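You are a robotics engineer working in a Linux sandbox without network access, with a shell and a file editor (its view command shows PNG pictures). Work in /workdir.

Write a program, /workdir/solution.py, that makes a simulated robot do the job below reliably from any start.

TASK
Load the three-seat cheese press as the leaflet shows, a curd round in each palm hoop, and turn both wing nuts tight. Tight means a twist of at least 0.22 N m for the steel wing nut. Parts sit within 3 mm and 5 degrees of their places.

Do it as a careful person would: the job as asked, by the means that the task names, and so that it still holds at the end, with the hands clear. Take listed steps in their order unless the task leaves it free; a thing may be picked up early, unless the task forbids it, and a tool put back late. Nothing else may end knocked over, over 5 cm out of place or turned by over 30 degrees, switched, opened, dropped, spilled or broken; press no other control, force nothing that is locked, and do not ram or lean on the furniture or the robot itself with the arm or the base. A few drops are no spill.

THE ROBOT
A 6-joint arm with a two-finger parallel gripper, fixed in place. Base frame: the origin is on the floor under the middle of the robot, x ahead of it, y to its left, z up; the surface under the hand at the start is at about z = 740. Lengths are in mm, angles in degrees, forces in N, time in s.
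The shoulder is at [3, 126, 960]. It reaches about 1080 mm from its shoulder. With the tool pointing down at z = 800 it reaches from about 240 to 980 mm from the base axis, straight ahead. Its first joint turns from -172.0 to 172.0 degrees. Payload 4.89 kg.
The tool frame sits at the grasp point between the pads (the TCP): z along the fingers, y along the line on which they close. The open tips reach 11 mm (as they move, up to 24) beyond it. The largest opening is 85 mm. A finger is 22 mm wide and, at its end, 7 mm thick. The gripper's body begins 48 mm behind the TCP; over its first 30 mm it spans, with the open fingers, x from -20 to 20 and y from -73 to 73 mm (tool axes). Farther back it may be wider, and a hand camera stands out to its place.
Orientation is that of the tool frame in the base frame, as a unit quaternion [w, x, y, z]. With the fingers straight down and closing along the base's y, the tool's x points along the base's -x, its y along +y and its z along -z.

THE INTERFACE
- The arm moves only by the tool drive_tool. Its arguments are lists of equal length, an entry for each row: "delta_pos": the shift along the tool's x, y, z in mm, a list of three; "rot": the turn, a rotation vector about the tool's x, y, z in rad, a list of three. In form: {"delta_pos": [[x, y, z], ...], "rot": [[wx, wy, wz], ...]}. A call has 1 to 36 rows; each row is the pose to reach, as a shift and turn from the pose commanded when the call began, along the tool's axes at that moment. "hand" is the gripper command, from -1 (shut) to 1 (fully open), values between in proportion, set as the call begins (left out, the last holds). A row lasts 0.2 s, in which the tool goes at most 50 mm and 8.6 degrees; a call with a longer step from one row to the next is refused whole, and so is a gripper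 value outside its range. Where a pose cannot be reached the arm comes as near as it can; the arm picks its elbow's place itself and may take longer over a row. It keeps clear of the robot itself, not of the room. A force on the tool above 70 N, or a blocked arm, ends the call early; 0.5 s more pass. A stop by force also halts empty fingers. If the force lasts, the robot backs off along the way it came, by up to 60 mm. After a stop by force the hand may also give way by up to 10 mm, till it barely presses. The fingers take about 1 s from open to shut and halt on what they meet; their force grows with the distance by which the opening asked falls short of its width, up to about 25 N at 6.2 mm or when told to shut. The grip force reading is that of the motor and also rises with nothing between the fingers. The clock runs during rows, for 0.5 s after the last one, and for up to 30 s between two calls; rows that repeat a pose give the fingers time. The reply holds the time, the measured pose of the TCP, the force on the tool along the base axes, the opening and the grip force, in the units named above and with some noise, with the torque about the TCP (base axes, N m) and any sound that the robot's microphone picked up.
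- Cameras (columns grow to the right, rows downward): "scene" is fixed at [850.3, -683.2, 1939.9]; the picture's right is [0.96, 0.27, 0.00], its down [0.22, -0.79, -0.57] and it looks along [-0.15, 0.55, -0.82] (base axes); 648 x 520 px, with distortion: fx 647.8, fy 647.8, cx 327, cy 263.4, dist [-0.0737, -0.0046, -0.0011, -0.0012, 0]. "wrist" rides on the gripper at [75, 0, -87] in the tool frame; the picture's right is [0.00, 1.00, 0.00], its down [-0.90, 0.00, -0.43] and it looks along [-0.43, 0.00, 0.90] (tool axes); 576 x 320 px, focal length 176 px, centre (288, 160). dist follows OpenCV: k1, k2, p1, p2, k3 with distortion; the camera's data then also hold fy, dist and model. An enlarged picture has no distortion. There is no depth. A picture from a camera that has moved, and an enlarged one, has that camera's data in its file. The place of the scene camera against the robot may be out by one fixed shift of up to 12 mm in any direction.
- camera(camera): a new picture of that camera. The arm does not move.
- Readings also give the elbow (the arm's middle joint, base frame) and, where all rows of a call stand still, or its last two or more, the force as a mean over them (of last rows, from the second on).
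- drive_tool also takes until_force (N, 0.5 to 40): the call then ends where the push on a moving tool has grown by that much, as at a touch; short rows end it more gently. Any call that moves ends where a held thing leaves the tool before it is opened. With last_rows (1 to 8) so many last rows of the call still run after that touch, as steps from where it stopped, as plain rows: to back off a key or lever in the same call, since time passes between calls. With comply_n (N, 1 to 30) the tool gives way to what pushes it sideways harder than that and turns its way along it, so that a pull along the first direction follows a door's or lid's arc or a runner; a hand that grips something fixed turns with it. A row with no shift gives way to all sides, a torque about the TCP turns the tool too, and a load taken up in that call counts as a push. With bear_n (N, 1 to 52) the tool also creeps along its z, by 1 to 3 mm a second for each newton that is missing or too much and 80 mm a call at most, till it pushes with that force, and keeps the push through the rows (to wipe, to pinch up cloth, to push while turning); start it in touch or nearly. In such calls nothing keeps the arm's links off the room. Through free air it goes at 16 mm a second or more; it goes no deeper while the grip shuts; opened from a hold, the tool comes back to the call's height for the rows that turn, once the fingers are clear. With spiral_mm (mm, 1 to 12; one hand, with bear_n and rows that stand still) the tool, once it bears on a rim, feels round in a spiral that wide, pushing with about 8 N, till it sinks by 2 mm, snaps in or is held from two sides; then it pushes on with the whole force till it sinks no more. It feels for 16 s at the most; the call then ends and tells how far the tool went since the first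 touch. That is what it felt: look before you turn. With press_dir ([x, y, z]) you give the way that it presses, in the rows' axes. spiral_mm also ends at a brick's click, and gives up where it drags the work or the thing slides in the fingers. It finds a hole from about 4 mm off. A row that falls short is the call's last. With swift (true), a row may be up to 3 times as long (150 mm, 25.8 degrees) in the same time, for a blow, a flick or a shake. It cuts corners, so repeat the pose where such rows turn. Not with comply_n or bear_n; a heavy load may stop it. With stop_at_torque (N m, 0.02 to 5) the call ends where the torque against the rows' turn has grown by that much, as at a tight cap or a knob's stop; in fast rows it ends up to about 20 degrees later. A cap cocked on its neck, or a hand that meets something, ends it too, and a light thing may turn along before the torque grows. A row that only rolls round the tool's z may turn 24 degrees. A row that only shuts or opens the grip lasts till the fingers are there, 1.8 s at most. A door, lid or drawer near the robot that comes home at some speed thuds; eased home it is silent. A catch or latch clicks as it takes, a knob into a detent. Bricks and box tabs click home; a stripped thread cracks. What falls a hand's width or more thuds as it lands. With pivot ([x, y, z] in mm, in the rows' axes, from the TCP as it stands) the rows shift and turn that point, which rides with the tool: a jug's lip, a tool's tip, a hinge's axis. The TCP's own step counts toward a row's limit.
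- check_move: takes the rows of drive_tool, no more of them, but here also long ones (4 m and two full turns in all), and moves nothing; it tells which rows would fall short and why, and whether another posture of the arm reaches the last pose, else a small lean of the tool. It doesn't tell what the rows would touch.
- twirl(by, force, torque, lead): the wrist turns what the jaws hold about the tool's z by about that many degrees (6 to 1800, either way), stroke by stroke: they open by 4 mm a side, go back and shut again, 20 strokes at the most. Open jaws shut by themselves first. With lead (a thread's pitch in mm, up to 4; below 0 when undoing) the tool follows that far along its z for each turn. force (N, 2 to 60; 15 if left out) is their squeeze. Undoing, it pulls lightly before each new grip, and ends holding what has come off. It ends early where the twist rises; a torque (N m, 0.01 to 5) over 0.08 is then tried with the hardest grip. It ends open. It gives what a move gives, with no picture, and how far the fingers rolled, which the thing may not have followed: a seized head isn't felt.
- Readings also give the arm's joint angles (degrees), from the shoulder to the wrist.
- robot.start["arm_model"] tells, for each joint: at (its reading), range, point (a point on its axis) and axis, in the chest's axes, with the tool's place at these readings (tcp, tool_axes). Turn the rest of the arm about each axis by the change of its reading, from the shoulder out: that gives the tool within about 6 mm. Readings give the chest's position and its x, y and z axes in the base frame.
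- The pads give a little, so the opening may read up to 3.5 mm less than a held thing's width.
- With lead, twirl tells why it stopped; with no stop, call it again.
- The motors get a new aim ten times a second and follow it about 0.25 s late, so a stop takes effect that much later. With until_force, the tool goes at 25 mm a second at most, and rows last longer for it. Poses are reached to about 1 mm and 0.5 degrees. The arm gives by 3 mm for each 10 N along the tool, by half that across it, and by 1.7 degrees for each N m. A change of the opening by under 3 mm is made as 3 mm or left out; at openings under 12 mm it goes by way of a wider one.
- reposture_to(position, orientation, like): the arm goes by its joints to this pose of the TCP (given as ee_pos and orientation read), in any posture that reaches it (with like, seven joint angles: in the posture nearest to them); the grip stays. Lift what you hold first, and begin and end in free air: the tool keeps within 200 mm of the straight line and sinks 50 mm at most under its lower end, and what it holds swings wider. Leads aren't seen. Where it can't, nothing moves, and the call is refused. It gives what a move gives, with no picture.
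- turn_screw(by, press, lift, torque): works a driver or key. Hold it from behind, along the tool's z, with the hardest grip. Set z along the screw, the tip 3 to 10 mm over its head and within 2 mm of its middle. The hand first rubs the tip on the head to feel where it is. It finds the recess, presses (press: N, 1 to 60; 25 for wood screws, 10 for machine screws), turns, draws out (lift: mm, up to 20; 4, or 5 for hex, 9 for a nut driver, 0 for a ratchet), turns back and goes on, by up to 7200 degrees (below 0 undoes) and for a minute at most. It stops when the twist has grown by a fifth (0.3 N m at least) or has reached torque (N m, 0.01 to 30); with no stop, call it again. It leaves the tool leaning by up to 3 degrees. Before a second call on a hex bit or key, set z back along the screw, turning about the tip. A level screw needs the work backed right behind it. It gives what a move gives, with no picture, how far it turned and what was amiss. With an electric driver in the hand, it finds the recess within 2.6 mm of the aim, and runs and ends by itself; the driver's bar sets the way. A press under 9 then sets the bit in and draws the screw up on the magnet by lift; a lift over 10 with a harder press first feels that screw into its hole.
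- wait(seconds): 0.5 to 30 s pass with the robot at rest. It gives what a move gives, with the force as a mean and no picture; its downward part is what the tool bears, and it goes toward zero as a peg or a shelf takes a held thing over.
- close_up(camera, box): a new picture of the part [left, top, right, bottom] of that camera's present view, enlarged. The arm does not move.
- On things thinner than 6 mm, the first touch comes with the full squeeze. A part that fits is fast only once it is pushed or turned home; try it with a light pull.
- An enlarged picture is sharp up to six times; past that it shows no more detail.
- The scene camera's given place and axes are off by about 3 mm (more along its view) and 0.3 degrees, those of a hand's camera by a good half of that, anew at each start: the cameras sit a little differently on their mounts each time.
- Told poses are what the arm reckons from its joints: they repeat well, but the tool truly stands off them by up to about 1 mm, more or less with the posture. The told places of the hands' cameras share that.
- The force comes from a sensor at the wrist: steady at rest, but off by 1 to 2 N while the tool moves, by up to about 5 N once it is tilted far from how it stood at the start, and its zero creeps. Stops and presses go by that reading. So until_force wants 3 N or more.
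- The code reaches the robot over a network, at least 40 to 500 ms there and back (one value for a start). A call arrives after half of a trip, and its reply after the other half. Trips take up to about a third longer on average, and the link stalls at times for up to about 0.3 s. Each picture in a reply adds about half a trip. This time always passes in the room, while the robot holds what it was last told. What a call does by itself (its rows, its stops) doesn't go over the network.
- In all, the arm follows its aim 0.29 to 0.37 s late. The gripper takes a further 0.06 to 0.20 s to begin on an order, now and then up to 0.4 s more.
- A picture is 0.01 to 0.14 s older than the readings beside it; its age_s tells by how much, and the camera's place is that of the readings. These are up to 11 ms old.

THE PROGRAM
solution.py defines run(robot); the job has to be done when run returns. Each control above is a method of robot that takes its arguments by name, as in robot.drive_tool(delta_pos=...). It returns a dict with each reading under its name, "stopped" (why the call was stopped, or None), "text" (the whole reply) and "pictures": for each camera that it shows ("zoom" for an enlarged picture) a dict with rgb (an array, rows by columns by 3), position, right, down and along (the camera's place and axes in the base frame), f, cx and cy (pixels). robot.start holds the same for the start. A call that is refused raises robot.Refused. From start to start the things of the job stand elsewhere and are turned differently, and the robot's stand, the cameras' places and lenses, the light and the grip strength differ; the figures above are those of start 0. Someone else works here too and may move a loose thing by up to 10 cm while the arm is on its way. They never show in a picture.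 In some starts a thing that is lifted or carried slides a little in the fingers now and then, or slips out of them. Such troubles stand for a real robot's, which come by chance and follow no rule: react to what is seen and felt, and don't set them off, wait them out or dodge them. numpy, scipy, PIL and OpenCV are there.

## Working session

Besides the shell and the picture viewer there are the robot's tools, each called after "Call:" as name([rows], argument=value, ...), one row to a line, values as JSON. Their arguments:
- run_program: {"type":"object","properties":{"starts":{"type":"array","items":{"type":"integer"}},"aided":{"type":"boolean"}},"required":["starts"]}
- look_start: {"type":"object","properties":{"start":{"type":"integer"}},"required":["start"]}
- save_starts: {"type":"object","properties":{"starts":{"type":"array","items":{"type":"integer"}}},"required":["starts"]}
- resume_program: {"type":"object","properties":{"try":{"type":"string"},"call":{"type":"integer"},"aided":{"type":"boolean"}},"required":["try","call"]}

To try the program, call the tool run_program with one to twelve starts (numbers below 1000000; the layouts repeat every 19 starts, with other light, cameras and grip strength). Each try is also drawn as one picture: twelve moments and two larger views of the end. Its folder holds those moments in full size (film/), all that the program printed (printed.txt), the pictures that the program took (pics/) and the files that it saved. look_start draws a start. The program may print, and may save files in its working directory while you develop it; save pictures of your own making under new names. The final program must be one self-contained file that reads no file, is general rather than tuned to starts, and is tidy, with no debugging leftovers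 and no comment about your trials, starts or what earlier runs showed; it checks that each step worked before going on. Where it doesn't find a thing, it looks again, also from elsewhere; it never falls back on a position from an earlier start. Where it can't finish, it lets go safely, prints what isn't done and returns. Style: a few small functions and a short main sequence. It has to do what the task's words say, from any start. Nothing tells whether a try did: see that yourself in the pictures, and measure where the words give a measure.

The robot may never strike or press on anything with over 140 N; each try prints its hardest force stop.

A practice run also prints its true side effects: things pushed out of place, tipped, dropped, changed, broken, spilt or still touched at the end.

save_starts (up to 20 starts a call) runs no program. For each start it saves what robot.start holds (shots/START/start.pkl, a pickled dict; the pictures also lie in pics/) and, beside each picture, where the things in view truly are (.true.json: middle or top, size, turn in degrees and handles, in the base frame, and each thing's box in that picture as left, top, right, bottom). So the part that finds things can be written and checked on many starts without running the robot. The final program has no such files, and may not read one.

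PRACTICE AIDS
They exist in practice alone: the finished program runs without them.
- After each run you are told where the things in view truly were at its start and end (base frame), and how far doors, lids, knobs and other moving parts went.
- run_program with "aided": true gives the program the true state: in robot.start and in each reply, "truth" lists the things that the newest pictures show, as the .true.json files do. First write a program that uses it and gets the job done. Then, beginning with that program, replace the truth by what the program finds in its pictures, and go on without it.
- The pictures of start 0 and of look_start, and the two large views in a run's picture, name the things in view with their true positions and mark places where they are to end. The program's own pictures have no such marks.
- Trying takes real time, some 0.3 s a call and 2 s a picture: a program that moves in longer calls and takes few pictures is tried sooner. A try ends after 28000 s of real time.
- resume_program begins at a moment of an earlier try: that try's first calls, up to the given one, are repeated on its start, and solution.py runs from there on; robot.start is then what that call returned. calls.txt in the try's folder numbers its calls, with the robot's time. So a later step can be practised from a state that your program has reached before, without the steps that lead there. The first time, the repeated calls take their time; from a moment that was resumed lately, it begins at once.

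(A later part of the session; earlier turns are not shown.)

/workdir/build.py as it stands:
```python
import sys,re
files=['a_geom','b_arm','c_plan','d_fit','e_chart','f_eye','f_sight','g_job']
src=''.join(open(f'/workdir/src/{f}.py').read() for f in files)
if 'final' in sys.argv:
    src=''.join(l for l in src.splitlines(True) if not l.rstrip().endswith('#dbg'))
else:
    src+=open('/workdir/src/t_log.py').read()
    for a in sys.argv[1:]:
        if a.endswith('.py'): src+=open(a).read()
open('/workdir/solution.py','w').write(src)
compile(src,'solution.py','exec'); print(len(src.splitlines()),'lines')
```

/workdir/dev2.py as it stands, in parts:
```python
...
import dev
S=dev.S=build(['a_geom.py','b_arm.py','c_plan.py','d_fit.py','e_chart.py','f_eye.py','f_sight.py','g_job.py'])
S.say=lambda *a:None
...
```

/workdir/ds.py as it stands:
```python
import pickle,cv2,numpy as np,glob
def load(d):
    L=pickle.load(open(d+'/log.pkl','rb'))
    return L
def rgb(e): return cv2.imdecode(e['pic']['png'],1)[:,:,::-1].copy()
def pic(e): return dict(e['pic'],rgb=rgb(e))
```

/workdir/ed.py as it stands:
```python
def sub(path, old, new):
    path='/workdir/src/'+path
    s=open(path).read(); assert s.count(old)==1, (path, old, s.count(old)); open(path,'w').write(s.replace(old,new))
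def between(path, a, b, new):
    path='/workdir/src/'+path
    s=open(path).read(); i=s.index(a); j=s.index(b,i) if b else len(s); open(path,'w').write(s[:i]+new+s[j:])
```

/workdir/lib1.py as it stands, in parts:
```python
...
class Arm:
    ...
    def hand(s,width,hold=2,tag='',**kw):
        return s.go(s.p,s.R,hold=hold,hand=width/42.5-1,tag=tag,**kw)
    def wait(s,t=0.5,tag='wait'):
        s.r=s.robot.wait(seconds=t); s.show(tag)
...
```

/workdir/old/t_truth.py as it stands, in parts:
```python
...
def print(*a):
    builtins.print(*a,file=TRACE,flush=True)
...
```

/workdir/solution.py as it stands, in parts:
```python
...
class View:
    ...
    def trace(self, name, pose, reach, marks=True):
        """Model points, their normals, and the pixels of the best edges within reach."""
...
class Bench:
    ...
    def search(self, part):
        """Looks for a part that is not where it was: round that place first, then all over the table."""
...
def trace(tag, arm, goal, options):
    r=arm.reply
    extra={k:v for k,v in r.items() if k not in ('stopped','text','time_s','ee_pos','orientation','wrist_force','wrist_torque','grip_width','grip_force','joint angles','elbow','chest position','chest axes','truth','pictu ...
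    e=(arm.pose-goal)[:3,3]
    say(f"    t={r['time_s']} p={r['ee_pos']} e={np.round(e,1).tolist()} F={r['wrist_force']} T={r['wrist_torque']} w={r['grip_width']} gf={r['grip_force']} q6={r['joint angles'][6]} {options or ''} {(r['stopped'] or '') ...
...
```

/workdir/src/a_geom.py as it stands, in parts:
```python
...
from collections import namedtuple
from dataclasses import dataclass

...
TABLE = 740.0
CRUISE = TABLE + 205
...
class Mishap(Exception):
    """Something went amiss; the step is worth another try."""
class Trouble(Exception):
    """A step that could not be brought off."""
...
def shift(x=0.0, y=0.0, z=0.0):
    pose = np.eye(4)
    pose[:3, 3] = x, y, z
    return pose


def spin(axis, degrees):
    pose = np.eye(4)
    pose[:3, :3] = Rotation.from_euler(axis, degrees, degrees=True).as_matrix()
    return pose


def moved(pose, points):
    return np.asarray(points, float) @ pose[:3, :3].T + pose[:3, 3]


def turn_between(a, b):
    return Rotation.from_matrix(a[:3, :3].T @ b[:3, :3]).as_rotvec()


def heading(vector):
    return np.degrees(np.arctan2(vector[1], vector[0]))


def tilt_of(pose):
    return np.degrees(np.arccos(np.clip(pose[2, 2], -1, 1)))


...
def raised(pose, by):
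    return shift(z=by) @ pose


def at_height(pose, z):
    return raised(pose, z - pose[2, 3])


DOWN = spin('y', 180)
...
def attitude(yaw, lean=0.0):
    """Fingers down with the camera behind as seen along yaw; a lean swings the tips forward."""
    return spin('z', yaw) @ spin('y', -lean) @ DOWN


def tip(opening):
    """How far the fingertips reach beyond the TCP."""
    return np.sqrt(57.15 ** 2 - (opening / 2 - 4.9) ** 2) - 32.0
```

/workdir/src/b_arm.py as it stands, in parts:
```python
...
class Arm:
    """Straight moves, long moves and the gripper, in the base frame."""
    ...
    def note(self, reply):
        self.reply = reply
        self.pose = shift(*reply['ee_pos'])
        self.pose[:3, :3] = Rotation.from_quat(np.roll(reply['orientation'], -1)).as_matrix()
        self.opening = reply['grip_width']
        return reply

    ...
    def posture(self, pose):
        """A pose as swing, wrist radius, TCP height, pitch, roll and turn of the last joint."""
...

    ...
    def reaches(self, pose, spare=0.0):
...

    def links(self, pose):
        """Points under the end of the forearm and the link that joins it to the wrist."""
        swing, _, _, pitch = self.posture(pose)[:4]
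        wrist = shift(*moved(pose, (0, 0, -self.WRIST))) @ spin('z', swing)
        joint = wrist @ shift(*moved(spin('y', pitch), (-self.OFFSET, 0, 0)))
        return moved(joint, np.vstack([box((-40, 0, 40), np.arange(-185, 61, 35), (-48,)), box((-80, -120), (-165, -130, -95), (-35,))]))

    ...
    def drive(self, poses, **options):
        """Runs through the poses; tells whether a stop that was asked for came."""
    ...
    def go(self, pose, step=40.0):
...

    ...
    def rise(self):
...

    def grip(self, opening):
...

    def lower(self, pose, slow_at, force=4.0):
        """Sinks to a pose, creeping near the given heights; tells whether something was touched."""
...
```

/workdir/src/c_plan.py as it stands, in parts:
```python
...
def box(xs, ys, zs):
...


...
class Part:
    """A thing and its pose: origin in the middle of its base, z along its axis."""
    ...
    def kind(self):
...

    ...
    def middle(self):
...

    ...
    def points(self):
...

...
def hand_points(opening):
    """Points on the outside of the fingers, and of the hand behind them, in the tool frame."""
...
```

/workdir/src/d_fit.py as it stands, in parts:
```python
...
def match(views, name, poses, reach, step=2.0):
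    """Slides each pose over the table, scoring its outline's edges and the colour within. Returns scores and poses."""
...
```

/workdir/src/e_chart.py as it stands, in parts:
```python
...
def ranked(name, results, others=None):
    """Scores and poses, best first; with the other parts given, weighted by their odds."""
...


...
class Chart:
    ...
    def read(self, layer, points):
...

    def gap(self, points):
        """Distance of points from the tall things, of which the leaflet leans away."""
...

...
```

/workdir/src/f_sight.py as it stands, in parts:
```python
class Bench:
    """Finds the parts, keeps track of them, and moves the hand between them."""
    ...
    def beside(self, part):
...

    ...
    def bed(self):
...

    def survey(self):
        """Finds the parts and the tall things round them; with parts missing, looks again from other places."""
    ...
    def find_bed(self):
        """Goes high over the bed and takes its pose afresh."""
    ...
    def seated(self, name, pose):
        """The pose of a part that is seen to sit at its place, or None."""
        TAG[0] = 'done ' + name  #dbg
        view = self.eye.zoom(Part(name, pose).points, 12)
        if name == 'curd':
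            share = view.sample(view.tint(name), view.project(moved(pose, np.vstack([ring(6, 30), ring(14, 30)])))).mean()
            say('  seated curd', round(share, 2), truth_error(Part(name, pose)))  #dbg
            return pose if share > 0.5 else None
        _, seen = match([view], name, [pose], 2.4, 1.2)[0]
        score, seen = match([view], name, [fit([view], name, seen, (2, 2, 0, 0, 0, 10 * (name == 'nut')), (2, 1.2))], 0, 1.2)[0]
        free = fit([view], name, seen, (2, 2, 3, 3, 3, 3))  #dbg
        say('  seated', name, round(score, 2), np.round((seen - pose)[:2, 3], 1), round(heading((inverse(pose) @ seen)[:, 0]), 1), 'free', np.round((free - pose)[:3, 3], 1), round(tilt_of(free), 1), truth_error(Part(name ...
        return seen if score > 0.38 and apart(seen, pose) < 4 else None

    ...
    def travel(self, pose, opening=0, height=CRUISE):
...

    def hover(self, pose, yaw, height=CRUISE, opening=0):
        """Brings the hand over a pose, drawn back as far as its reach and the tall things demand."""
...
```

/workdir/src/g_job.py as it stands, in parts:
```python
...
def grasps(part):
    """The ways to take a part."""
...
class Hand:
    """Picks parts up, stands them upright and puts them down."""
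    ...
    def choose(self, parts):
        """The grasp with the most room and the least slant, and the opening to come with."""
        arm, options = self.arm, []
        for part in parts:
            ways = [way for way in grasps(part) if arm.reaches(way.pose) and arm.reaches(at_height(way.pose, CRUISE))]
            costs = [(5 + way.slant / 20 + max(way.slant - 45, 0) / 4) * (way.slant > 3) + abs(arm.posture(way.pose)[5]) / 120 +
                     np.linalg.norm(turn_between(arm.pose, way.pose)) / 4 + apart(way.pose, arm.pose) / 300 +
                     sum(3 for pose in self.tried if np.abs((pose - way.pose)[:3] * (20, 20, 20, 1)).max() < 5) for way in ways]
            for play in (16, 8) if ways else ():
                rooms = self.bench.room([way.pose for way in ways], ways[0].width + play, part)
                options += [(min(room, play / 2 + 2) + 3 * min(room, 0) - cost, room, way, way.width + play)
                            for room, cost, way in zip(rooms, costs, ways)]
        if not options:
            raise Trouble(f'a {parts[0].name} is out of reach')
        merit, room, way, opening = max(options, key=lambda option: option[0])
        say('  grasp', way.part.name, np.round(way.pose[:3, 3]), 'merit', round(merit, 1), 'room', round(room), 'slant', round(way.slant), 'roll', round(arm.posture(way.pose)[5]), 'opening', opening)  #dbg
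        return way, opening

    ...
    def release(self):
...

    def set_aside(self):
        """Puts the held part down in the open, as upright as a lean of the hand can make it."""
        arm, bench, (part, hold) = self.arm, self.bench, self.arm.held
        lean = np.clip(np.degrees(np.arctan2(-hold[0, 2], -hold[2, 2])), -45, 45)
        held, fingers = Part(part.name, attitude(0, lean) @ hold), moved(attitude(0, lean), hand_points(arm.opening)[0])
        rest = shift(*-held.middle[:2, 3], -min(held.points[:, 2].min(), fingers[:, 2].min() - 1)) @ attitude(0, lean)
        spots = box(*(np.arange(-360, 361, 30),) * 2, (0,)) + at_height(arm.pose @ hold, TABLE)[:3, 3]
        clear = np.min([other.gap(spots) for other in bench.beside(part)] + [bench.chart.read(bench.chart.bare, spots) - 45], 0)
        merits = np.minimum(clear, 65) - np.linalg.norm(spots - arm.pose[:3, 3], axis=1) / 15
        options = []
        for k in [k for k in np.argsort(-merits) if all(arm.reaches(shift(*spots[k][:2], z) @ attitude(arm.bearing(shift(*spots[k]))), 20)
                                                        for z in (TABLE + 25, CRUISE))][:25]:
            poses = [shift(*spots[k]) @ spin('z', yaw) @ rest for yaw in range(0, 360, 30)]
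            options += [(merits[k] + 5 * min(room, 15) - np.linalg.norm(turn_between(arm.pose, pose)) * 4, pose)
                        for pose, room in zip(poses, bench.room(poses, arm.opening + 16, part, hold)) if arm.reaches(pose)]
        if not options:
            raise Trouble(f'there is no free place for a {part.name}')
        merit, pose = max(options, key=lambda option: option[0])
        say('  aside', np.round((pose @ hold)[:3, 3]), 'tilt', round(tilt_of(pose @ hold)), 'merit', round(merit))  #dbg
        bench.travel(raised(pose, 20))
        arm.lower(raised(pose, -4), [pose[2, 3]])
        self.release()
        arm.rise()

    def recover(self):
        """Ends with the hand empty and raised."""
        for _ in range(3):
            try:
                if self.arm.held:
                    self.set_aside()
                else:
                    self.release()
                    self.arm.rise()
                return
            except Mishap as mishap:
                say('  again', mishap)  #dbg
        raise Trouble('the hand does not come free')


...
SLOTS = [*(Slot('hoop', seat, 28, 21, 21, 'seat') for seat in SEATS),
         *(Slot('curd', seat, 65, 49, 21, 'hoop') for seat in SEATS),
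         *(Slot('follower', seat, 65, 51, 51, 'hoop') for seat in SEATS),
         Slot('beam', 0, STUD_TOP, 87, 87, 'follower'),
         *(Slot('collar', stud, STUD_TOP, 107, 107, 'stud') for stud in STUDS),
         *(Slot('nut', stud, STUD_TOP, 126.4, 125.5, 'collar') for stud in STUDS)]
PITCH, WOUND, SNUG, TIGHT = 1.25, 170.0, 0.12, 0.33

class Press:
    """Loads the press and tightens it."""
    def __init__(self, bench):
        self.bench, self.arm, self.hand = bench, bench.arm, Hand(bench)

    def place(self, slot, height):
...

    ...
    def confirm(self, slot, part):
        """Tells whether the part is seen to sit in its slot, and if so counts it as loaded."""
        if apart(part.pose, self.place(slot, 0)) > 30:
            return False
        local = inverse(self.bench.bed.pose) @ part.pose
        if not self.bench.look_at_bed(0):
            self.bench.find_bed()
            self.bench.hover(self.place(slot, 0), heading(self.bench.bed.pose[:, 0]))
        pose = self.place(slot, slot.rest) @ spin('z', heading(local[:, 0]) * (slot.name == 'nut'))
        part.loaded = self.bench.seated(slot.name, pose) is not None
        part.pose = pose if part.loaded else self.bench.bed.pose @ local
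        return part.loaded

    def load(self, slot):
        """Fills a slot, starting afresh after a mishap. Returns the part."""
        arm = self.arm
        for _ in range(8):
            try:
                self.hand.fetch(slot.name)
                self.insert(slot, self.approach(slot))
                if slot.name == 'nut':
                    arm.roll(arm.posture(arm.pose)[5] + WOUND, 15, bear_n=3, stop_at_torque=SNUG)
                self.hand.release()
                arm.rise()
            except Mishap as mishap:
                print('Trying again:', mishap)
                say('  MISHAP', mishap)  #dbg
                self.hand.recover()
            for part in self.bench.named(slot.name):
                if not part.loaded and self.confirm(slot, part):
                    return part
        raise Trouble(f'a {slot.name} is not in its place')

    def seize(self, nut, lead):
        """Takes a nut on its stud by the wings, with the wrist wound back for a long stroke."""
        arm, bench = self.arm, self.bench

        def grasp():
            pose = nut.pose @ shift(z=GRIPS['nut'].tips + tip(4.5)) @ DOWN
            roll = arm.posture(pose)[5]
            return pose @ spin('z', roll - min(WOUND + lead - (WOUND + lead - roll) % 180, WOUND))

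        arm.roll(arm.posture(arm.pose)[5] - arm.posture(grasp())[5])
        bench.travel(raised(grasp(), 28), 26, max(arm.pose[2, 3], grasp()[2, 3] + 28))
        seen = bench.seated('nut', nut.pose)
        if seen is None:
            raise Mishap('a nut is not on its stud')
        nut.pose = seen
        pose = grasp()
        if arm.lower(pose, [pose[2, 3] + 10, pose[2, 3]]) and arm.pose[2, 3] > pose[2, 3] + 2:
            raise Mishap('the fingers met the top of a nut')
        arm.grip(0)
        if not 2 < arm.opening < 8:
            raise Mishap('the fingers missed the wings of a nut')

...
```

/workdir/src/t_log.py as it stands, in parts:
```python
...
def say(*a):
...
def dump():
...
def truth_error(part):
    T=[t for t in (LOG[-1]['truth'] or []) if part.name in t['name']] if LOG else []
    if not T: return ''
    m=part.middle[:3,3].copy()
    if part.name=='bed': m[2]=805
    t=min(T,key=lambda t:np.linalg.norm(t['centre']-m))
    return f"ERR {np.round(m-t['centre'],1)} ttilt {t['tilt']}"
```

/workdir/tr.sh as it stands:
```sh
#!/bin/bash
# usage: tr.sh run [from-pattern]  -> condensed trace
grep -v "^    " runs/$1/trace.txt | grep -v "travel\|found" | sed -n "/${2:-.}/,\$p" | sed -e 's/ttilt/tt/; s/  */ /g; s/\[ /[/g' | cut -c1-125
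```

```bash
cd /workdir && python - <<'EOF'
from ed import *
sub('g_job.py','costs = [(5 + way.slant / 20','costs = [(7 + way.slant / 20')
between('g_job.py','''    def set_aside(self):''','''    def recover(self):''','''    def resting(self):
        """The tool's pose that lays the held part over the origin: upright, or at the least tilt that it keeps."""
        part, hold = self.arm.held
        lean = np.degrees(np.arctan2(-hold[0, 2], -hold[2, 2]))
        if abs(lean) > 80:
            lean -= np.sign(lean) * min((tilt for tilt in part.kind.tilts if tilt >= abs(lean) - 45), default=0)
        pose = attitude(0, np.clip(lean, -45, 45))
        held, fingers = Part(part.name, pose @ hold), moved(pose, hand_points(self.arm.opening)[0])
        return shift(*-held.middle[:2, 3], -min(held.points[:, 2].min(), fingers[:, 2].min() - 1)) @ pose

    def set_aside(self):
        """Puts the held part down in the open, where it is easy to take again."""
        arm, bench, (part, hold), rest = self.arm, self.bench, self.arm.held, self.resting()
        again = min(grasps(Part(part.name, rest @ hold)), key=lambda way: way.slant).pose
        spots = box(*(np.arange(-360, 361, 30),) * 2, (0,)) + at_height(arm.pose @ hold, TABLE)[:3, 3]
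        clear = np.min([other.gap(spots) for other in bench.beside(part)] + [bench.chart.read(bench.chart.bare, spots) - 45], 0)
        merits = np.minimum(clear, 65) - np.linalg.norm(spots - arm.pose[:3, 3], axis=1) / 15
        options = []
        for k in np.argsort(-merits):
            frames = [shift(*spots[k]) @ spin('z', yaw) for yaw in range(0, 360, 30)]
            frames = [frame for frame in frames if arm.works_at(frame @ rest, 15) and arm.works_at(frame @ again, 25)]
            if frames:
                rooms = np.minimum(*(bench.room([frame @ pose for frame in frames], arm.opening + 16, part) for pose in (rest, again)))
                options += [(merits[k] + 5 * min(room, 15) - np.linalg.norm(turn_between(arm.pose, frame @ rest)) * 4, frame @ rest)
                            for frame, room in zip(frames, rooms)]
            if len(options) > 150:
                break
        if not options:
            raise Trouble(f'there is no free place for a {part.name}')
        merit, pose = max(options, key=lambda option: option[0])
        say('  aside', np.round((pose @ hold)[:3, 3]), 'tilt', round(tilt_of(pose @ hold)), 'merit', round(merit))  #dbg
        bench.travel(raised(pose, 20))
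        arm.lower(raised(pose, -4), [pose[2, 3]])
        self.release()
        arm.rise()

''')
sub('g_job.py','if arm.reaches(way.pose) and arm.reaches(at_height(way.pose, CRUISE))]','if arm.works_at(way.pose)]')
sub('b_arm.py','''    def links(self, pose):''','''    def works_at(self, pose, spare=0.0):
        """Tells whether the arm reaches a pose and can come to it from above."""
        return self.reaches(pose, spare) and self.reaches(at_height(pose, CRUISE), spare)

    def links(self, pose):''')
sub('g_job.py','PITCH, WOUND, SNUG, TIGHT = 1.25, 170.0, 0.12, 0.33','''PITCH, SEATED, WOUND = 1.25, 119.5, 170.0    # the thread's pitch; a tight nut's height; the wrist's range
SNUG, TIGHT = 0.12, 0.35                     # N m''')
sub('g_job.py','''self.hand = bench, bench.arm, Hand(bench)''','''self.hand, self.filled = bench, bench.arm, Hand(bench), {}''')
sub('g_job.py','''        pose = self.place(slot, slot.rest) @ spin('z', heading(local[:, 0]) * (slot.name == 'nut'))
''','''        pose = self.place(slot, slot.rest)
''')
sub('g_job.py','''afresh after a mishap. Returns the part."""''','''afresh after a mishap."""''')
sub('g_job.py','''self.confirm(slot, part):
                    return part
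''','''self.confirm(slot, part):
                    self.filled[slot] = part
                    return
''')
between('g_job.py','''    def seize(self, nut, lead):''',None,'''    def seize(self, nut):
        """Takes a nut on its stud by the boss, with the wings between the fingers and the wrist wound back."""
        arm, bench, reach = self.arm, self.bench, shift(z=4 + tip(17)) @ DOWN
        over = raised(nut.pose @ reach, 40)
        bench.travel(over @ spin('z', arm.posture(over)[5] - np.clip(arm.posture(arm.pose)[5], -WOUND, WOUND)), 34, over[2, 3])
        seen = bench.seated('nut', nut.pose)
        if seen is None:
            raise Mishap('a nut is not seen on its stud')
        nut.pose, aligned = seen, arm.posture(seen @ reach)[5]
        roll = min(WOUND, WOUND + 22 - (WOUND + 22 - aligned) % 180)
        arm.roll(arm.posture(arm.pose)[5] - roll)
        pose = seen @ reach @ spin('z', aligned - roll)
        if arm.lower(pose, [pose[2, 3] + 21, pose[2, 3]]) and arm.pose[2, 3] > pose[2, 3] + 2:
            raise Mishap('the fingers met the top of a nut')
        arm.grip(0)
        if abs(arm.opening - 17) > 4:
            raise Mishap('the fingers missed a nut')

    def run_down(self):
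        """Turns the hand as far as the wrist goes; tells whether the nut came snug before that."""
        return self.arm.roll(self.arm.posture(self.arm.pose)[5] + WOUND, 10, stop_at_torque=SNUG)

    def twist(self):
        """Turns the hand in small steps, reading the twist at rest; tells whether the nut came tight."""
        arm = self.arm
        zero, twists = np.mean([arm.note(arm.robot.wait(seconds=0.5))['wrist_torque'][2] for _ in range(3)]), [0.0]
        while min(twists[-2:]) < TIGHT and arm.posture(arm.pose)[5] > 3 - WOUND:
            arm.drive([arm.pose @ spin('z', 2.5)] * 3)
            twists.append(arm.reply['wrist_torque'][2] - zero)
        say('  twists', round(zero, 2), np.round(twists[-6:], 2))  #dbg
        return min(twists[-2:]) >= TIGHT

    def stroke(self, slot, turn):
        """Takes a nut, turns it and lets it go. Returns what the turn tells, or False after a mishap."""
        arm, nut = self.arm, self.filled[slot]
        try:
            self.seize(nut)
            start = arm.posture(arm.pose)[5]
            done = turn()
            turned = start - arm.posture(arm.pose)[5]
            nut.pose = at_height(nut.pose, max(nut.pose[2, 3] - PITCH * turned / 360, TABLE + SEATED))
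            say('  stroke turned', round(turned), 'done', done, 'height', round(nut.pose[2, 3] - TABLE, 1))  #dbg
            self.hand.release()
            arm.go(raised(arm.pose, 40))
            return done
        except Mishap as mishap:
            print('Trying again:', mishap)
            say('  MISHAP', mishap)  #dbg
            self.hand.recover()
            self.bench.find_bed()
            self.bench.hover(nut.pose, heading(self.bench.bed.pose[:, 0]))
            if self.bench.seated('nut', nut.pose) is None:
                self.filled.pop(slot).loaded = False
                self.load(slot)
            return False

    def tighten(self, slots):
        """Runs the nuts down by turns, so that the beam stays level; tightens both, and tries the first once more."""
        def height(slot):
            return self.filled[slot].pose[2, 3] - TABLE - SEATED

        loose = list(slots)
        for _ in range(30):
            slot = max(loose, key=height)
            if self.stroke(slot, self.run_down) and height(slot) < 1.5:
                loose.remove(slot)
            if not loose:
                break
        else:
            raise Trouble('a nut does not run down its stud')
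        for slot in slots + slots[:1]:
            if not any(self.stroke(slot, self.twist) for _ in range(4)):
                raise Trouble('a nut does not come tight')


def run(robot):
    np.set_printoptions(suppress=True)  #dbg
    bench = Bench(Arm(robot))
    press = Press(bench)
    try:
        bench.survey()
        for slot in SLOTS:
            press.load(slot)
        press.tighten(SLOTS[-2:])
        bench.arm.rise()
        print('The press is loaded and both nuts are tight.')
    except (Trouble, Mishap) as trouble:
        print(f'Stopped: {trouble}. Not done:', *(f'{slot.name},' for slot in SLOTS if slot not in press.filled), 'tightening')
        with suppress(Trouble):
            press.hand.recover()
    finally:  #dbg
        dump()  #dbg
''')
sub('a_geom.py','from dataclasses import','from contextlib import suppress\nfrom dataclasses import')
sub('f_sight.py','''        _, seen = match([view], name, [pose], 2.4, 1.2)[0]
''','''        turns = range(0, 180, 6) if name == 'nut' else (0,)
        _, seen = ranked(name, match([view], name, [pose @ spin('z', turn) for turn in turns], 2.4, 1.2))[0]
''')
sub('t_log.py',"ERR {np.round(m-t['centre'],1)} ttilt {t['tilt']}","ERR {np.round(m-t['centre'],1)} ttilt {t['tilt']} dyaw {round((heading(part.pose[:,0])-t['yaw']+90)%180-90) if part.kind.half[0] else ''}")
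EOF
python build.py
```

```text
1365 lines
```

Call:
run_program(starts=[7,1], aided=true)

```text
start 7: the program ran to its end; ended at 1193 s after 514 calls; force stops 0; side effects: none; picture: runs/022_start7/film.png
truly, at the start (base frame, mm): three-seat press bed middle [514.0, -328.0, 805.0], turned -89.0 degrees; plaited palm hoop middle [325.0, -369.0, 762.0], turned 128.0 degrees; fresh curd round middle [493.0, -30.0, 765.0], turned -149.0 degrees; beech follower middle [361.0, -699.0, 758.0], turned 66.0 degrees; plaited palm hoop middle [636.0, -592.0, 762.0], turned 151.0 degrees; fresh curd round middle [691.0, -95.0, 755.0], turned -6.0 degrees; beech follower middle [565.0, -832.0, 758.0], turned -178.0 degrees; plaited palm hoop middle [532.0, -604.0, 762.0], turned 146.0 degrees; fresh curd round middle [293.0, -42.0, 755.0], turned -94.0 degrees; beech follower middle [583.0, -746.0, 758.0], turned -137.0 degrees; dark press beam middle [660.0, -363.0, 750.0], turned -82.0 degrees; brass collar middle [407.0, -340.0, 746.0], turned 80.0 degrees; brass collar middle [360.0, -94.0, 746.0], turned 161.0 degrees; steel wing nut middle [357.0, -28.0, 747.0], turned -82.0 degrees; steel wing nut middle [608.0, -16.0, 747.0], turned 135.0 degrees; press leaflet middle [829.0, -370.0, 873.0], turned -91.0 degrees
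truly, at the end (base frame, mm): three-seat press bed middle [513.0, -328.0, 805.0], turned -89.0 degrees; plaited palm hoop middle [514.0, -408.0, 783.0], turned 115.0 degrees; beech follower middle [513.0, -408.0, 809.0], turned 51.0 degrees; plaited palm hoop middle [512.0, -248.0, 783.0], turned 122.0 degrees; beech follower middle [512.0, -248.0, 809.0], turned 153.0 degrees; plaited palm hoop middle [513.0, -328.0, 783.0], turned 117.0 degrees; beech follower middle [514.0, -328.0, 809.0], turned -166.0 degrees; dark press beam middle [513.0, -328.0, 837.0], turned -89.0 degrees; brass collar middle [515.0, -458.0, 853.0], turned 50.0 degrees; brass collar middle [512.0, -198.0, 853.0], turned 117.0 degrees; steel wing nut middle [511.0, -198.0, 871.0], turned 35.0 degrees; steel wing nut middle [515.0, -458.0, 871.0], turned -24.0 degrees; press leaflet middle [829.0, -370.0, 873.0], turned -91.0 degrees
The press is loaded and both nuts are tight.

start 1: the program ran to its end; ended at 1108 s after 472 calls; force stops 0; side effects: none; picture: runs/022_start1/film.png
truly, at the start (base frame, mm): three-seat press bed middle [568.0, 294.0, 805.0], turned -49.0 degrees; plaited palm hoop middle [688.0, 51.0, 762.0], turned -93.0 degrees; fresh curd round middle [428.0, 668.0, 755.0], turned -20.0 degrees; beech follower middle [909.0, -88.0, 758.0], turned 126.0 degrees; plaited palm hoop middle [956.0, 100.0, 762.0], turned 16.0 degrees; fresh curd round middle [243.0, 544.0, 761.0], turned -54.0 degrees; beech follower middle [785.0, 267.0, 758.0], turned 53.0 degrees; plaited palm hoop middle [615.0, -23.0, 762.0], turned 13.0 degrees; fresh curd round middle [525.0, 606.0, 755.0], turned -17.0 degrees; beech follower middle [870.0,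 220.0, 758.0], turned -159.0 degrees; dark press beam middle [651.0, 430.0, 750.0], turned 127.0 degrees; brass collar middle [407.0, 591.0, 746.0], turned 177.0 degrees; brass collar middle [167.0, 409.0, 746.0], turned -120.0 degrees; steel wing nut middle [306.0, 665.0, 747.0], turned 103.0 degrees; steel wing nut middle [391.0, 300.0, 747.0], turned 18.0 degrees
truly, at the end (base frame, mm): three-seat press bed middle [569.0, 295.0, 805.0], turned -49.0 degrees; plaited palm hoop middle [621.0, 235.0, 783.0], turned -143.0 degrees; beech follower middle [515.0, 355.0, 809.0], turned -88.0 degrees; plaited palm hoop middle [515.0, 355.0, 783.0], turned -33.0 degrees; beech follower middle [621.0, 236.0, 809.0], turned 5.0 degrees; plaited palm hoop middle [568.0, 295.0, 783.0], turned -20.0 degrees; beech follower middle [568.0, 296.0, 809.0], turned 153.0 degrees; dark press beam middle [569.0, 295.0, 837.0], turned 131.0 degrees; brass collar middle [655.0, 197.0, 853.0], turned 83.0 degrees; brass collar middle [484.0, 393.0, 853.0], turned -49.0 degrees; steel wing nut middle [483.0, 393.0, 871.0], turned 142.0 degrees; steel wing nut middle [654.0, 197.0, 871.0], turned -144.0 degrees; press leaflet middle [882.0, 453.0, 873.0], turned -39.0 degrees
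The press is loaded and both nuts are tight.
```

```bash
cd /workdir; ./tr.sh 022_start7 "grasp beam" | cut -c1-140; echo; grep "twists\|stroke\|MISHAP\|aside\|search" runs/022_start1/trace.txt
```

```text
 grasp beam [660. -363. 768.] merit 9.0 room 26 slant 0 roll -40 opening 48
 look beam 0.72 [660.3 -363.4 740. ] tilt 0 moved 0.6 ERR [0.3 -0.4 0. ] tt 0 dyaw 0
 grasp beam [660. -363. 768.] merit 9.7 room 25 slant 0 roll -40 opening 48
 shows follower 0.6
 placed beam high 0.1
 bed 0.69 [0. -0.4] 0.03 ERR [-0.6 -0.3 0. ] tt 0 dyaw 0
 seated beam 0.58 [-0.2 -1.4] 0.0 free [-0.3 -0.9 -2.7] 0.7 ERR [0.1 -1.8 -0. ] tt 0 dyaw 0
 grasp collar [407. -339. 767.] merit 9.5 room 10 slant 0 roll 0 opening 42
 look collar 0.79 [406.2 -339.6 740. ] tilt 0 moved 0.4 ERR [-0.8 0.4 0. ] tt 0 dyaw 
 grasp collar [406. -340. 767.] merit 10.0 room 10 slant 0 roll 0 opening 42
 shows stud 0.7
 held collar 0.86 [-0.6 -0.1 1.4] 1.3 ERR [-0.5 0.4 -1.1] tt 1 dyaw 
 placed collar high -1.7
 bed 0.71 [-0.3 -0.3] 0.02 ERR [-0.3 -0.6 0. ] tt 0 dyaw 0
 seated collar 0.82 [-0.4 0.7] 0.0 free [-0.4 0.1 -0.8] 1.8 ERR [-0.5 0. -0. ] tt 0 dyaw 
 grasp collar [361. -93. 767.] merit 8.5 room 19 slant 0 roll -3 opening 42
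 look collar 0.81 [359.9 -94.1 740. ] tilt 0 moved 1.4 ERR [-0.1 -0.1 0. ] tt 0 dyaw 
 grasp collar [360. -94. 767.] merit 10.0 room 19 slant 0 roll -2 opening 42
 shows stud 0.39
 held collar 0.88 [-0. -0. 0.8] 1.4 ERR [-0.3 0.5 -0.5] tt 1 dyaw 
 placed collar high -0.8
 bed 0.58 [0.2 0.9] -0.07 ERR [-1.2 -0.4 0. ] tt 0 dyaw 0
 seated collar 0.79 [0.4 0.1] 0.0 free [0.4 -0.5 -0.8] 1.7 ERR [0.1 0.7 -0. ] tt 0 dyaw 
 grasp nut [615. -8. 766.] merit -12.4 room 32 slant 83 roll 51 opening 62
 look nut 0.58 [599.1 -24.7 750.2] tilt 103 moved 0.9 ERR [-0.2 -0.1 0.4] tt 103 dyaw 0
 grasp nut [615. -9. 766.] merit -11.2 room 32 slant 83 roll 51 opening 62
 aside [629. -7. 750.] tilt 103 merit 135
 grasp nut [629. 20. 765.] merit -3.9 room 26 slant 58 roll 83 opening 62
 look nut 0.65 [631.1 -6.1 747.2] tilt 103 moved 1.7 ERR [0.7 1. -2.6] tt 103 dyaw 0
 grasp nut [630. 21. 762.] merit -4.1 room 26 slant 58 roll 84 opening 62
 aside [631. 21. 742.] tilt 13 merit 132
 grasp nut [631. 30. 783.] merit 9.4 room 53 slant 0 roll 13 opening 20.5
 look nut 0.69 [630.9 19.5 740. ] tilt 0 moved 1.9 ERR [-0.1 -0.5 -0.5] tt 0 dyaw -1
 grasp nut [631. 19. 780.] merit 9.8 room 62 slant 0 roll 23 opening 20.5
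 shows collar 0.6
 placed nut high -0.6
 bed 0.76 [0.5 -0.7] -0.17 ERR [0.4 0.1 0. ] tt 0 dyaw 0
 seated nut 0.78 [0.6 -0.9] 41.4 free [0.2 -0.5 -1.2] 0.2 ERR [0.7 -0.8 1. ] tt 0 dyaw 0
 grasp nut [352. -28. 765.] merit -22.0 room 49 slant 113 roll 39 opening 62
 look nut 0.92 [369. -26.5 750.2] tilt 103 moved 2.4 ERR [-0. -0.3 0.4] tt 103 dyaw 0
 grasp nut [352. -29. 765.] merit -20.0 room 49 slant 113 roll 35 opening 62
 aside [375. -76. 750.] tilt 103 merit 132
 grasp nut [362. -99. 765.] merit -4.4 room 32 slant 59 roll -37 opening 62
 look nut 0.6 [375.8 -75.3 750.2] tilt 103 moved 0.6 ERR [0.1 -0.1 0.4] tt 103 dyaw 2
 grasp nut [363. -99. 765.] merit -3.7 room 30 slant 58 roll -36 opening 62
 aside [377. -73. 742.] tilt 13 merit 131
 grasp nut [376. -81. 781.] merit 9.1 room 50 slant 0 roll 47 opening 20.5
 look nut 0.65 [376.7 -73. 740. ] tilt 0 moved 0.8 ERR [-0.3 -0. -0.5] tt 0 dyaw 0
 grasp nut [377. -73. 780.] merit 9.7 room 56 slant 0 roll 25 opening 20.5
 shows collar 0.67
 placed nut high 0.1
 bed 0.82 [0.9 1.3] -0.02 ERR [-0.9 0.9 0. ] tt 0 dyaw 0
 seated nut 0.77 [0.6 -0.9] 59.6 free [0.2 -0.6 -0.8] 0.4 ERR [0.1 0.1 -0. ] tt 0 dyaw -1
 seated nut 0.78 [1.9 -1.2] 41.5 free [1.5 -0.8 -1.1] 0.4 ERR [0.7 -0.3 1. ] tt 0 dyaw 0
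 stroke turned 340 done False height 124.3
 seated nut 0.76 [0.9 -1. ] 59.6 free [0.4 -0.6 -1.2] 0.2 ERR [0.4 -0.1 -0. ] tt 0 dyaw -1
 stroke turned 339 done False height 124.3
 seated nut 0.74 [-0. 0.1] 26.1 free [-0.2 0.4 -0.9] 0.9 ERR [0.4 0.1 -0.2] tt 0 dyaw -1
 stroke turned 206 done False height 123.6
 seated nut 0.77 [-0.2 0. ] 23.6 free [-0.4 0.3 -0.7] 0.2 ERR [0.6 -0.2 0.8] tt 0 dyaw 0
 stroke turned 203 done False height 123.6
 seated nut 0.79 [0.2 0. ] 157.2 free [-0.3 0.5 -1.1] 0.5 ERR [0.7 -0.2 1.1] tt 0 dyaw 0
 stroke turned 340 done False height 122.4
 seated nut 0.72 [-0.1 0.1] 155.6 free [-0.4 0.3 -0.7] 0.3 ERR [0.3 0.2 0.1] tt 0 dyaw 0
 stroke turned 339 done False height 122.4
 seated nut 0.73 [-0.4 -0.1] 24.3 free [-0.7 0.3 -1.1] 0.2 ERR [0.4 -0.3 0.9] tt 0 dyaw -1
 stroke turned 204 done False height 121.7
 seated nut 0.71 [0.1 -0. ] 25.1 free [-0.1 0.2 -0.7] 0.4 ERR [0.4 0.2 -0.1] tt 0 dyaw 0
 stroke turned 207 done False height 121.7
 seated nut 0.78 [0.5 0. ] 156.5 free [0.1 0.4 -0.9] 0.6 ERR [0.8 -0.3 0.2] tt 0 dyaw 0
 stroke turned 340 done False height 120.5
 seated nut 0.65 [-0.1 -0.1] 153.6 free [-0.4 0.2 -0.8] 0.2 ERR [0.3 0.1 0.2] tt 0 dyaw 0
 stroke turned 340 done False height 120.5
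 seated nut 0.79 [0.1 0. ] 24.7 free [-0.3 0.5 -1.1] 0.4 ERR [0.9 -0.2 1. ] tt 0 dyaw 0
 stroke turned 206 done False height 119.8
 seated nut 0.74 [-0. -0.1] 25.0 free [-0.3 0.2 -0.9] 0.6 ERR [0.2 -0. 0. ] tt 0 dyaw 0
 stroke turned 205 done False height 119.8
 seated nut 0.78 [-0.3 -0.2] 155.1 free [-0.7 0.3 -1. ] 0.7 ERR [0.6 -0.4 0.3] tt 0 dyaw 0
 stroke turned 160 done True height 119.5
 seated nut 0.82 [-1.1 0.6] 155.6 free [-0.4 0.2 -1.1] 0.7 ERR [-0.8 0.6 0.3] tt 0 dyaw -1
 stroke turned 185 done True height 119.5
 seated nut 0.68 [-0.7 1. ] 26.1 free [-0.5 0.1 -1.8] 0.5 ERR [-0.1 0.6 1. ] tt 0 dyaw 0
 twists -0.01 [0.11 0.09 0.1 0.34 0.48 0.53]
 stroke turned 31 done True height 119.5
 seated nut 0.74 [-0.1 -0.2] 2.4 free [0.3 -0.4 -0.8] 0.3 ERR [-0.9 0.4 0. ] tt 0 dyaw 0
 twists -0.01 [0.33 0.22 0.31 0.32 0.54 1.19]
 stroke turned 148 done True height 119.5
 seated nut 0.69 [0.8 -0.4] -2.5 free [0.1 -0.3 -1.4] 0.4 ERR [0.7 0.2 1. ] tt 0 dyaw 1
 twists 0.01 [0.1 0.07 0.09 0.26 0.66 1. ]
 stroke turned 31 done True height 119.5

  aside [897.  99. 740.] tilt 0 merit 135
  aside [387. 284. 742.] tilt 13 merit 132
  aside [322. 662. 742.] tilt 13 merit 132
  stroke turned 340 done False height 124.3
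  stroke turned 340 done False height 124.3
  stroke turned 201 done False height 123.6
  stroke turned 201 done False height 123.6
  stroke turned 339 done False height 122.4
  stroke turned 340 done False height 122.4
  stroke turned 202 done False height 121.7
  stroke turned 204 done False height 121.7
  stroke turned 341 done False height 120.6
  stroke turned 340 done False height 120.6
  stroke turned 202 done False height 119.9
  stroke turned 204 done False height 119.8
  stroke turned 162 done True height 119.5
  stroke turned 179 done True height 119.5
  twists 0.01 [0.14 0.12 0.11 0.24 0.47 0.51]
  stroke turned 32 done True height 119.5
  twists 0.03 [0.19 0.22 0.22 0.22 0.68 1.32]
  stroke turned 118 done True height 119.5
  twists 0.01 [0.13 0.13 0.13 0.24 0.57 0.92]
  stroke turned 31 done True height 119.5
```

```bash
cd /workdir && ls -l --time-style=full-iso runs/022_start7/ runs/022_start1 | cut -c30-; ls -l --time-style=full-iso solution.py | cut -c30-; python - <<'EOF'
import re
for r in ('022_start7','022_start1'):
    L=open(f'/workdir/runs/{r}/trace.txt').read().splitlines()
    i=[k for k,l in enumerate(L) if 'done True' in l][0]-3
    out=[]
    for l in L[i:]:
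        m=re.search(r'p=\[(.*?)\].*F=\[(.*?)\] T=\[(.*?)\] w=(\S+) gf=(\S+) q6=(\S+)',l)
        if m and float(m[4])<25: out.append(f"{float(m[6]):.0f}:{m[3].split(', ')[2]}/{m[2].split(', ')[2]}")
        elif 'stroke' in l: print(' '.join(out)); print(l); out=[]
EOF
```

```text
0526 1970-01-01 00:00:00.000000000 +0000 calls.txt
4096 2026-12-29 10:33:51.513598734 +0000 film
5144 1970-01-01 00:00:00.000000000 +0000 film.png
8957 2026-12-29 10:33:24.265597584 +0000 log.pkl
2288 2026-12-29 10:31:14.109409015 +0000 pics
  45 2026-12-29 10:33:24.245477155 +0000 printed.txt
9402 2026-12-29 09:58:51.843376399 +0000 solution.py
3868 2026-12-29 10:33:24.245477155 +0000 trace.txt



1536 1970-01-01 00:00:00.000000000 +0000 calls.txt
4096 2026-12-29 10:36:10.137604581 +0000 film
4570 1970-01-01 00:00:00.000000000 +0000 film.png
7161 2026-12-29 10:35:40.817603344 +0000 log.pkl
2288 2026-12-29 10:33:38.581347169 +0000 pics
  45 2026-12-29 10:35:40.796206744 +0000 printed.txt
9402 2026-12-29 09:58:52.692188236 +0000 solution.py
1351 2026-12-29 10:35:40.796206744 +0000 trace.txt
2 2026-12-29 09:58:05.981508239 +0000 solution.py
-170:0.0/0.4 -10:-0.14/-0.1
  stroke turned 160 done True height 119.5
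-170:-0.01/0.2 15:-0.13/0.4
  stroke turned 185 done True height 119.5
-37:0.0/0.2 -35:0.1/1.2 -32:0.12/2.9 -30:0.13/2.9 -27:0.13/3.1 -25:0.17/4.8 -22:0.17/4.6 -20:0.12/5.1 -17:0.1/5.0 -14:0.08/7.4 -12:0.09/6.8 -10:0.33/6.7 -8:0.47/6.7 -6:0.52/7.0
  stroke turned 31 done True height 119.5
-13:-0.01/-0.1 -11:0.09/0.2 -8:0.11/1.6 -6:0.09/2.9 -3:0.1/2.9 -1:0.11/3.3 1:0.11/2.7 4:0.12/2.5 7:0.12/2.9 9:0.1/3.4 12:0.11/3.1 14:0.11/2.1 17:0.13/2.6 19:0.13/3.0 22:0.13/3.0 24:0.13/3.4 26:0.14/2.4 29:0.14/2.7 32:0.14/2.4 34:0.12/3.2 37:0.12/3.3 39:0.13/2.9 41:0.14/3.0 44:0.14/2.4 47:0.11/2.9 49:0.15/5.3 51:0.15/5.7 54:0.16/5.9 57:0.16/5.9 59:0.08/5.1 62:0.08/5.1 64:0.06/7.5 67:0.1/6.9 69:0.14/7.1 72:0.18/7.5 74:0.22/6.9 76:0.2/6.7 79:0.21/6.7 82:0.18/7.1 84:0.2/7.0 86:0.2/6.8 89:0.21/6.9 91:0.22/6.6 94:0.24/7.2 96:0.23/6.9 99:0.21/7.1 101:0.22/7.2 104:0.26/6.9 107:0.24/6.8 109:0.24/6.3 112:0.19/6.5 114:0.25/7.0 117:0.29/6.7 119:0.26/8.0 122:0.29/6.4 124:0.32/7.6 127:0.21/7.1 129:0.3/6.9 132:0.31/6.5 134:0.53/6.7 135:1.18/6.5
  stroke turned 148 done True height 119.5
-34:0.01/0.1 -32:0.08/0.9 -29:0.11/3.5 -27:0.14/3.0 -24:0.16/2.5 -22:0.15/4.5 -20:0.17/5.2 -17:0.13/5.0 -14:0.11/6.8 -12:0.08/7.5 -9:0.1/6.9 -7:0.27/8.2 -5:0.67/6.0 -3:1.01/6.6
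  stroke turned 31 done True height 119.5
-170:0.0/0.9 -8:-0.09/1.0
  stroke turned 162 done True height 119.5
-170:0.02/0.8 9:-0.09/0.9
  stroke turned 179 done True height 119.5
-35:0.01/0.8 -32:0.14/1.5 -30:0.17/1.6 -28:0.17/1.5 -25:0.22/3.7 -22:0.21/3.8 -20:0.21/3.5 -17:0.19/5.9 -15:0.15/5.6 -12:0.13/5.5 -10:0.12/5.6 -8:0.25/6.2 -6:0.48/6.2 -3:0.52/6.5
  stroke turned 32 done True height 119.5
-20:0.02/0.5 -17:0.13/0.8 -15:0.12/0.6 -12:0.13/0.8 -10:0.13/0.6 -7:0.12/0.4 -5:0.12/1.1 -2:0.13/0.8 0:0.11/0.7 3:0.16/1.2 5:0.15/0.6 8:0.15/1.3 10:0.13/1.1 13:0.12/0.8 15:0.15/0.6 18:0.15/0.5 20:0.14/0.7 23:0.15/0.4 25:0.13/0.9 28:0.17/0.7 30:0.15/3.7 33:0.18/3.0 35:0.18/3.6 38:0.19/3.2 40:0.18/3.0 43:0.21/2.9 45:0.2/2.8 48:0.17/3.7 50:0.21/3.4 53:0.2/3.2 55:0.21/3.1 58:0.19/3.2 60:0.2/3.2 63:0.2/3.8 65:0.22/3.2 68:0.18/3.7 70:0.18/3.8 73:0.15/6.6 75:0.14/6.3 78:0.15/5.8 80:0.2/5.7 83:0.22/5.2 85:0.25/5.5 88:0.22/6.0 90:0.25/5.7 93:0.25/5.7 95:0.25/5.2 97:0.71/5.4 98:1.35/5.7
  stroke turned 118 done True height 119.5
-32:0.01/0.1 -30:0.15/0.7 -27:0.17/3.1 -24:0.19/3.5 -22:0.21/3.6 -20:0.21/3.5 -17:0.21/5.6 -15:0.18/5.4 -12:0.14/5.3 -10:0.14/5.9 -7:0.14/5.3 -5:0.25/7.9 -3:0.58/8.0 -1:0.93/8.8
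  stroke turned 31 done True height 119.5
```

```bash
cd /workdir && for r in 022_start7 022_start1; do n=$(grep -n "twists" runs/$r/trace.txt | sed -n 2p | cut -d: -f1); sed -n "$((n-5)),$((n+2))p" runs/$r/trace.txt | cut -c1-150; done; python - <<'EOF'
from ds import *
for r in ('022_start7','022_start1'):
    L=load('runs/'+r)
    for e in L[-8:]:
        print(e['time'],[(t['name'][-4:],t['centre'][2],t['yaw'],t.get('foot_top_z'),t['tilt']) for t in e['truth'] if any(k in t['name'] for k in('nut','beam','collar'))])
EOF
```

```text
    t=1144.0 p=[511.4, -197.8, 891.6] e=[0.0, -0.1, 0.0] F=[0.0, -1.6, 7.1] T=[0.15, -0.17, 0.21] w=16.0 gf=43.6 q6=126.7   
    t=1145.4 p=[511.3, -197.8, 891.6] e=[-0.1, 0.0, 0.0] F=[0.0, -1.2, 6.9] T=[-0.09, -0.12, 0.3] w=16.0 gf=43.9 q6=129.1   
    t=1146.9 p=[511.4, -197.8, 891.6] e=[0.1, 0.0, 0.0] F=[0.5, -1.6, 6.5] T=[-0.07, -0.07, 0.31] w=16.0 gf=43.6 q6=131.6   
    t=1148.5 p=[511.3, -197.8, 891.6] e=[-0.1, 0.0, 0.0] F=[0.6, -1.7, 6.7] T=[-0.05, -0.01, 0.53] w=16.0 gf=43.3 q6=133.5   
    t=1149.9 p=[511.3, -197.8, 891.6] e=[0.0, 0.0, 0.0] F=[0.0, -1.7, 6.5] T=[-0.09, 0.12, 1.18] w=16.3 gf=43.4 q6=135.2   
  twists -0.01 [0.33 0.22 0.31 0.32 0.54 1.19]
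  stroke turned 148 done True height 119.5
    t=1152.0 p=[511.2, -197.8, 891.6] e=[0.0, 0.0, 0.0] F=[-0.2, -1.7, 0.1] T=[0.23, 0.03, -0.01] w=32.0 gf=0.0 q6=135.2 32.3  
    t=1059.4 p=[482.9, 391.9, 890.4] e=[0.0, 0.0, 0.0] F=[-0.4, -0.1, 5.7] T=[-0.11, 0.05, 0.25] w=16.5 gf=40.2 q6=90.4   
    t=1060.9 p=[483.0, 391.9, 890.4] e=[0.1, 0.0, 0.0] F=[-0.8, -0.3, 5.7] T=[-0.05, -0.01, 0.25] w=16.5 gf=39.7 q6=92.6   
    t=1062.3 p=[483.0, 392.0, 890.4] e=[0.0, 0.1, 0.0] F=[-0.3, -0.6, 5.2] T=[-0.03, 0.04, 0.25] w=16.5 gf=40.4 q6=94.9   
    t=1063.8 p=[483.0, 391.9, 890.4] e=[0.0, -0.1, 0.0] F=[-0.3, -1.4, 5.4] T=[0.05, 0.13, 0.71] w=16.8 gf=39.8 q6=96.9   
    t=1065.2 p=[483.0, 391.9, 890.4] e=[0.0, 0.0, 0.0] F=[-0.3, -1.1, 5.7] T=[-0.07, -0.03, 1.35] w=17.2 gf=39.9 q6=98.1   
  twists 0.03 [0.19 0.22 0.22 0.22 0.68 1.32]
  stroke turned 118 done True height 119.5
    t=1067.3 p=[483.0, 391.9, 890.3] e=[0.0, 0.0, 0.0] F=[0.0, 0.6, 0.3] T=[-0.08, 0.0, 0.01] w=32.7 gf=0.1 q6=98.1 33.2  
898.5 [('beam', 837.0, -89.0, [827.0, 847.0], 0), ('llar', 853.0, 51.0, [847.0, 859.0], 0), ('llar', 853.0, 117.0, [847.0, 859.0], 0), (' nut', 874.0, 151.0, [862.0, 887.0], 0), (' nut', 872.0, -21.0, [860.0, 885.0], 0)]
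924.4 [('beam', 837.0, -89.0, [827.0, 847.0], 0), ('llar', 853.0, 51.0, [847.0, 859.0], 0), ('llar', 853.0, 117.0, [847.0, 859.0], 0), (' nut', 873.0, 176.0, [860.0, 885.0], 0), (' nut', 872.0, -21.0, [860.0, 885.0], 0)]
945.3 [('beam', 837.0, -89.0, [827.0, 847.0], 0), ('llar', 853.0, 51.0, [847.0, 859.0], 0), ('llar', 853.0, 117.0, [847.0, 859.0], 0), (' nut', 873.0, 176.0, [860.0, 885.0], 0), (' nut', 872.0, 134.0, [859.0, 884.0], 0)]
968.0 [('beam', 837.0, -89.0, [827.0, 847.0], 0), ('llar', 853.0, 51.0, [847.0, 859.0], 0), ('llar', 853.0, 117.0, [847.0, 859.0], 0), (' nut', 872.0, -28.0, [860.0, 885.0], 0), (' nut', 872.0, 134.0, [859.0, 884.0], 0)]
990.0 [('beam', 837.0, -89.0, [827.0, 848.0], 0), ('llar', 853.0, 51.0, [847.0, 859.0], 0), ('llar', 854.0, 118.0, [848.0, 860.0], 0), (' nut', 872.0, -28.0, [860.0, 885.0], 0), (' nut', 871.0, -20.0, [859.0, 884.0], 0)]
1012.6 [('beam', 837.0, -89.0, [827.0, 847.0], 0), ('llar', 853.0, 51.0, [847.0, 859.0], 0), ('llar', 853.0, 117.0, [847.0, 859.0], 0), (' nut', 872.0, 154.0, [859.0, 884.0], 0), (' nut', 871.0, -20.0, [859.0, 884.0], 0)]
1050.3 [('beam', 837.0, -89.0, [827.0, 847.0], 0), ('llar', 853.0, 51.0, [847.0, 859.0], 0), ('llar', 853.0, 117.0, [847.0, 859.0], 0), (' nut', 872.0, 154.0, [859.0, 884.0], 0), (' nut', 871.0, -24.0, [859.0, 884.0], 0)]
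1156.5 [('beam', 837.0, -89.0, [827.0, 847.0], 0), ('llar', 853.0, 50.0, [847.0, 859.0], 0), ('llar', 853.0, 117.0, [847.0, 859.0], 0), (' nut', 871.0, 35.0, [859.0, 884.0], 0), (' nut', 871.0, -24.0, [859.0, 884.0], 0)]
833.7 [('beam', 837.0, 131.0, [827.0, 847.0], 0), ('llar', 853.0, 84.0, [847.0, 859.0], 0), ('llar', 853.0, -49.0, [847.0, 859.0], 0), (' nut', 874.0, -141.0, [862.0, 887.0], 0), (' nut', 872.0, -141.0, [860.0, 885.0], 0)]
860.0 [('beam', 837.0, 132.0, [827.0, 847.0], 0), ('llar', 853.0, 84.0, [847.0, 859.0], 0), ('llar', 853.0, -49.0, [847.0, 859.0], 0), (' nut', 873.0, -117.0, [860.0, 885.0], 0), (' nut', 872.0, -141.0, [860.0, 885.0], 0)]
880.9 [('beam', 837.0, 132.0, [827.0, 847.0], 0), ('llar', 853.0, 84.0, [847.0, 859.0], 0), ('llar', 853.0, -49.0, [847.0, 859.0], 0), (' nut', 873.0, -117.0, [860.0, 885.0], 0), (' nut', 872.0, 17.0, [859.0, 884.0], 0)]
904.0 [('beam', 837.0, 132.0, [827.0, 847.0], 0), ('llar', 853.0, 84.0, [847.0, 859.0], 0), ('llar', 853.0, -49.0, [847.0, 859.0], 0), (' nut', 872.0, 40.0, [860.0, 885.0], 0), (' nut', 872.0, 17.0, [859.0, 884.0], 0)]
925.6 [('beam', 837.0, 132.0, [827.0, 848.0], 0), ('llar', 853.0, 84.0, [847.0, 859.0], 0), ('llar', 854.0, -49.0, [848.0, 860.0], 0), (' nut', 872.0, 40.0, [860.0, 885.0], 0), (' nut', 871.0, -139.0, [859.0, 884.0], 0)]
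947.5 [('beam', 837.0, 132.0, [827.0, 847.0], 0), ('llar', 853.0, 84.0, [847.0, 859.0], 0), ('llar', 853.0, -49.0, [847.0, 859.0], 0), (' nut', 872.0, -131.0, [859.0, 884.0], 0), (' nut', 871.0, -139.0, [859.0, 884.0], 0)]
984.0 [('beam', 837.0, 132.0, [827.0, 847.0], 0), ('llar', 853.0, 84.0, [847.0, 859.0], 0), ('llar', 853.0, -49.0, [847.0, 859.0], 0), (' nut', 872.0, -131.0, [859.0, 884.0], 0), (' nut', 871.0, -142.0, [859.0, 884.0], 0)]
1071.6 [('beam', 837.0, 131.0, [827.0, 847.0], 0), ('llar', 853.0, 83.0, [847.0, 859.0], 0), ('llar', 853.0, -49.0, [847.0, 859.0], 0), (' nut', 871.0, 142.0, [859.0, 884.0], 0), (' nut', 871.0, -142.0, [859.0, 884.0], 0)]
```

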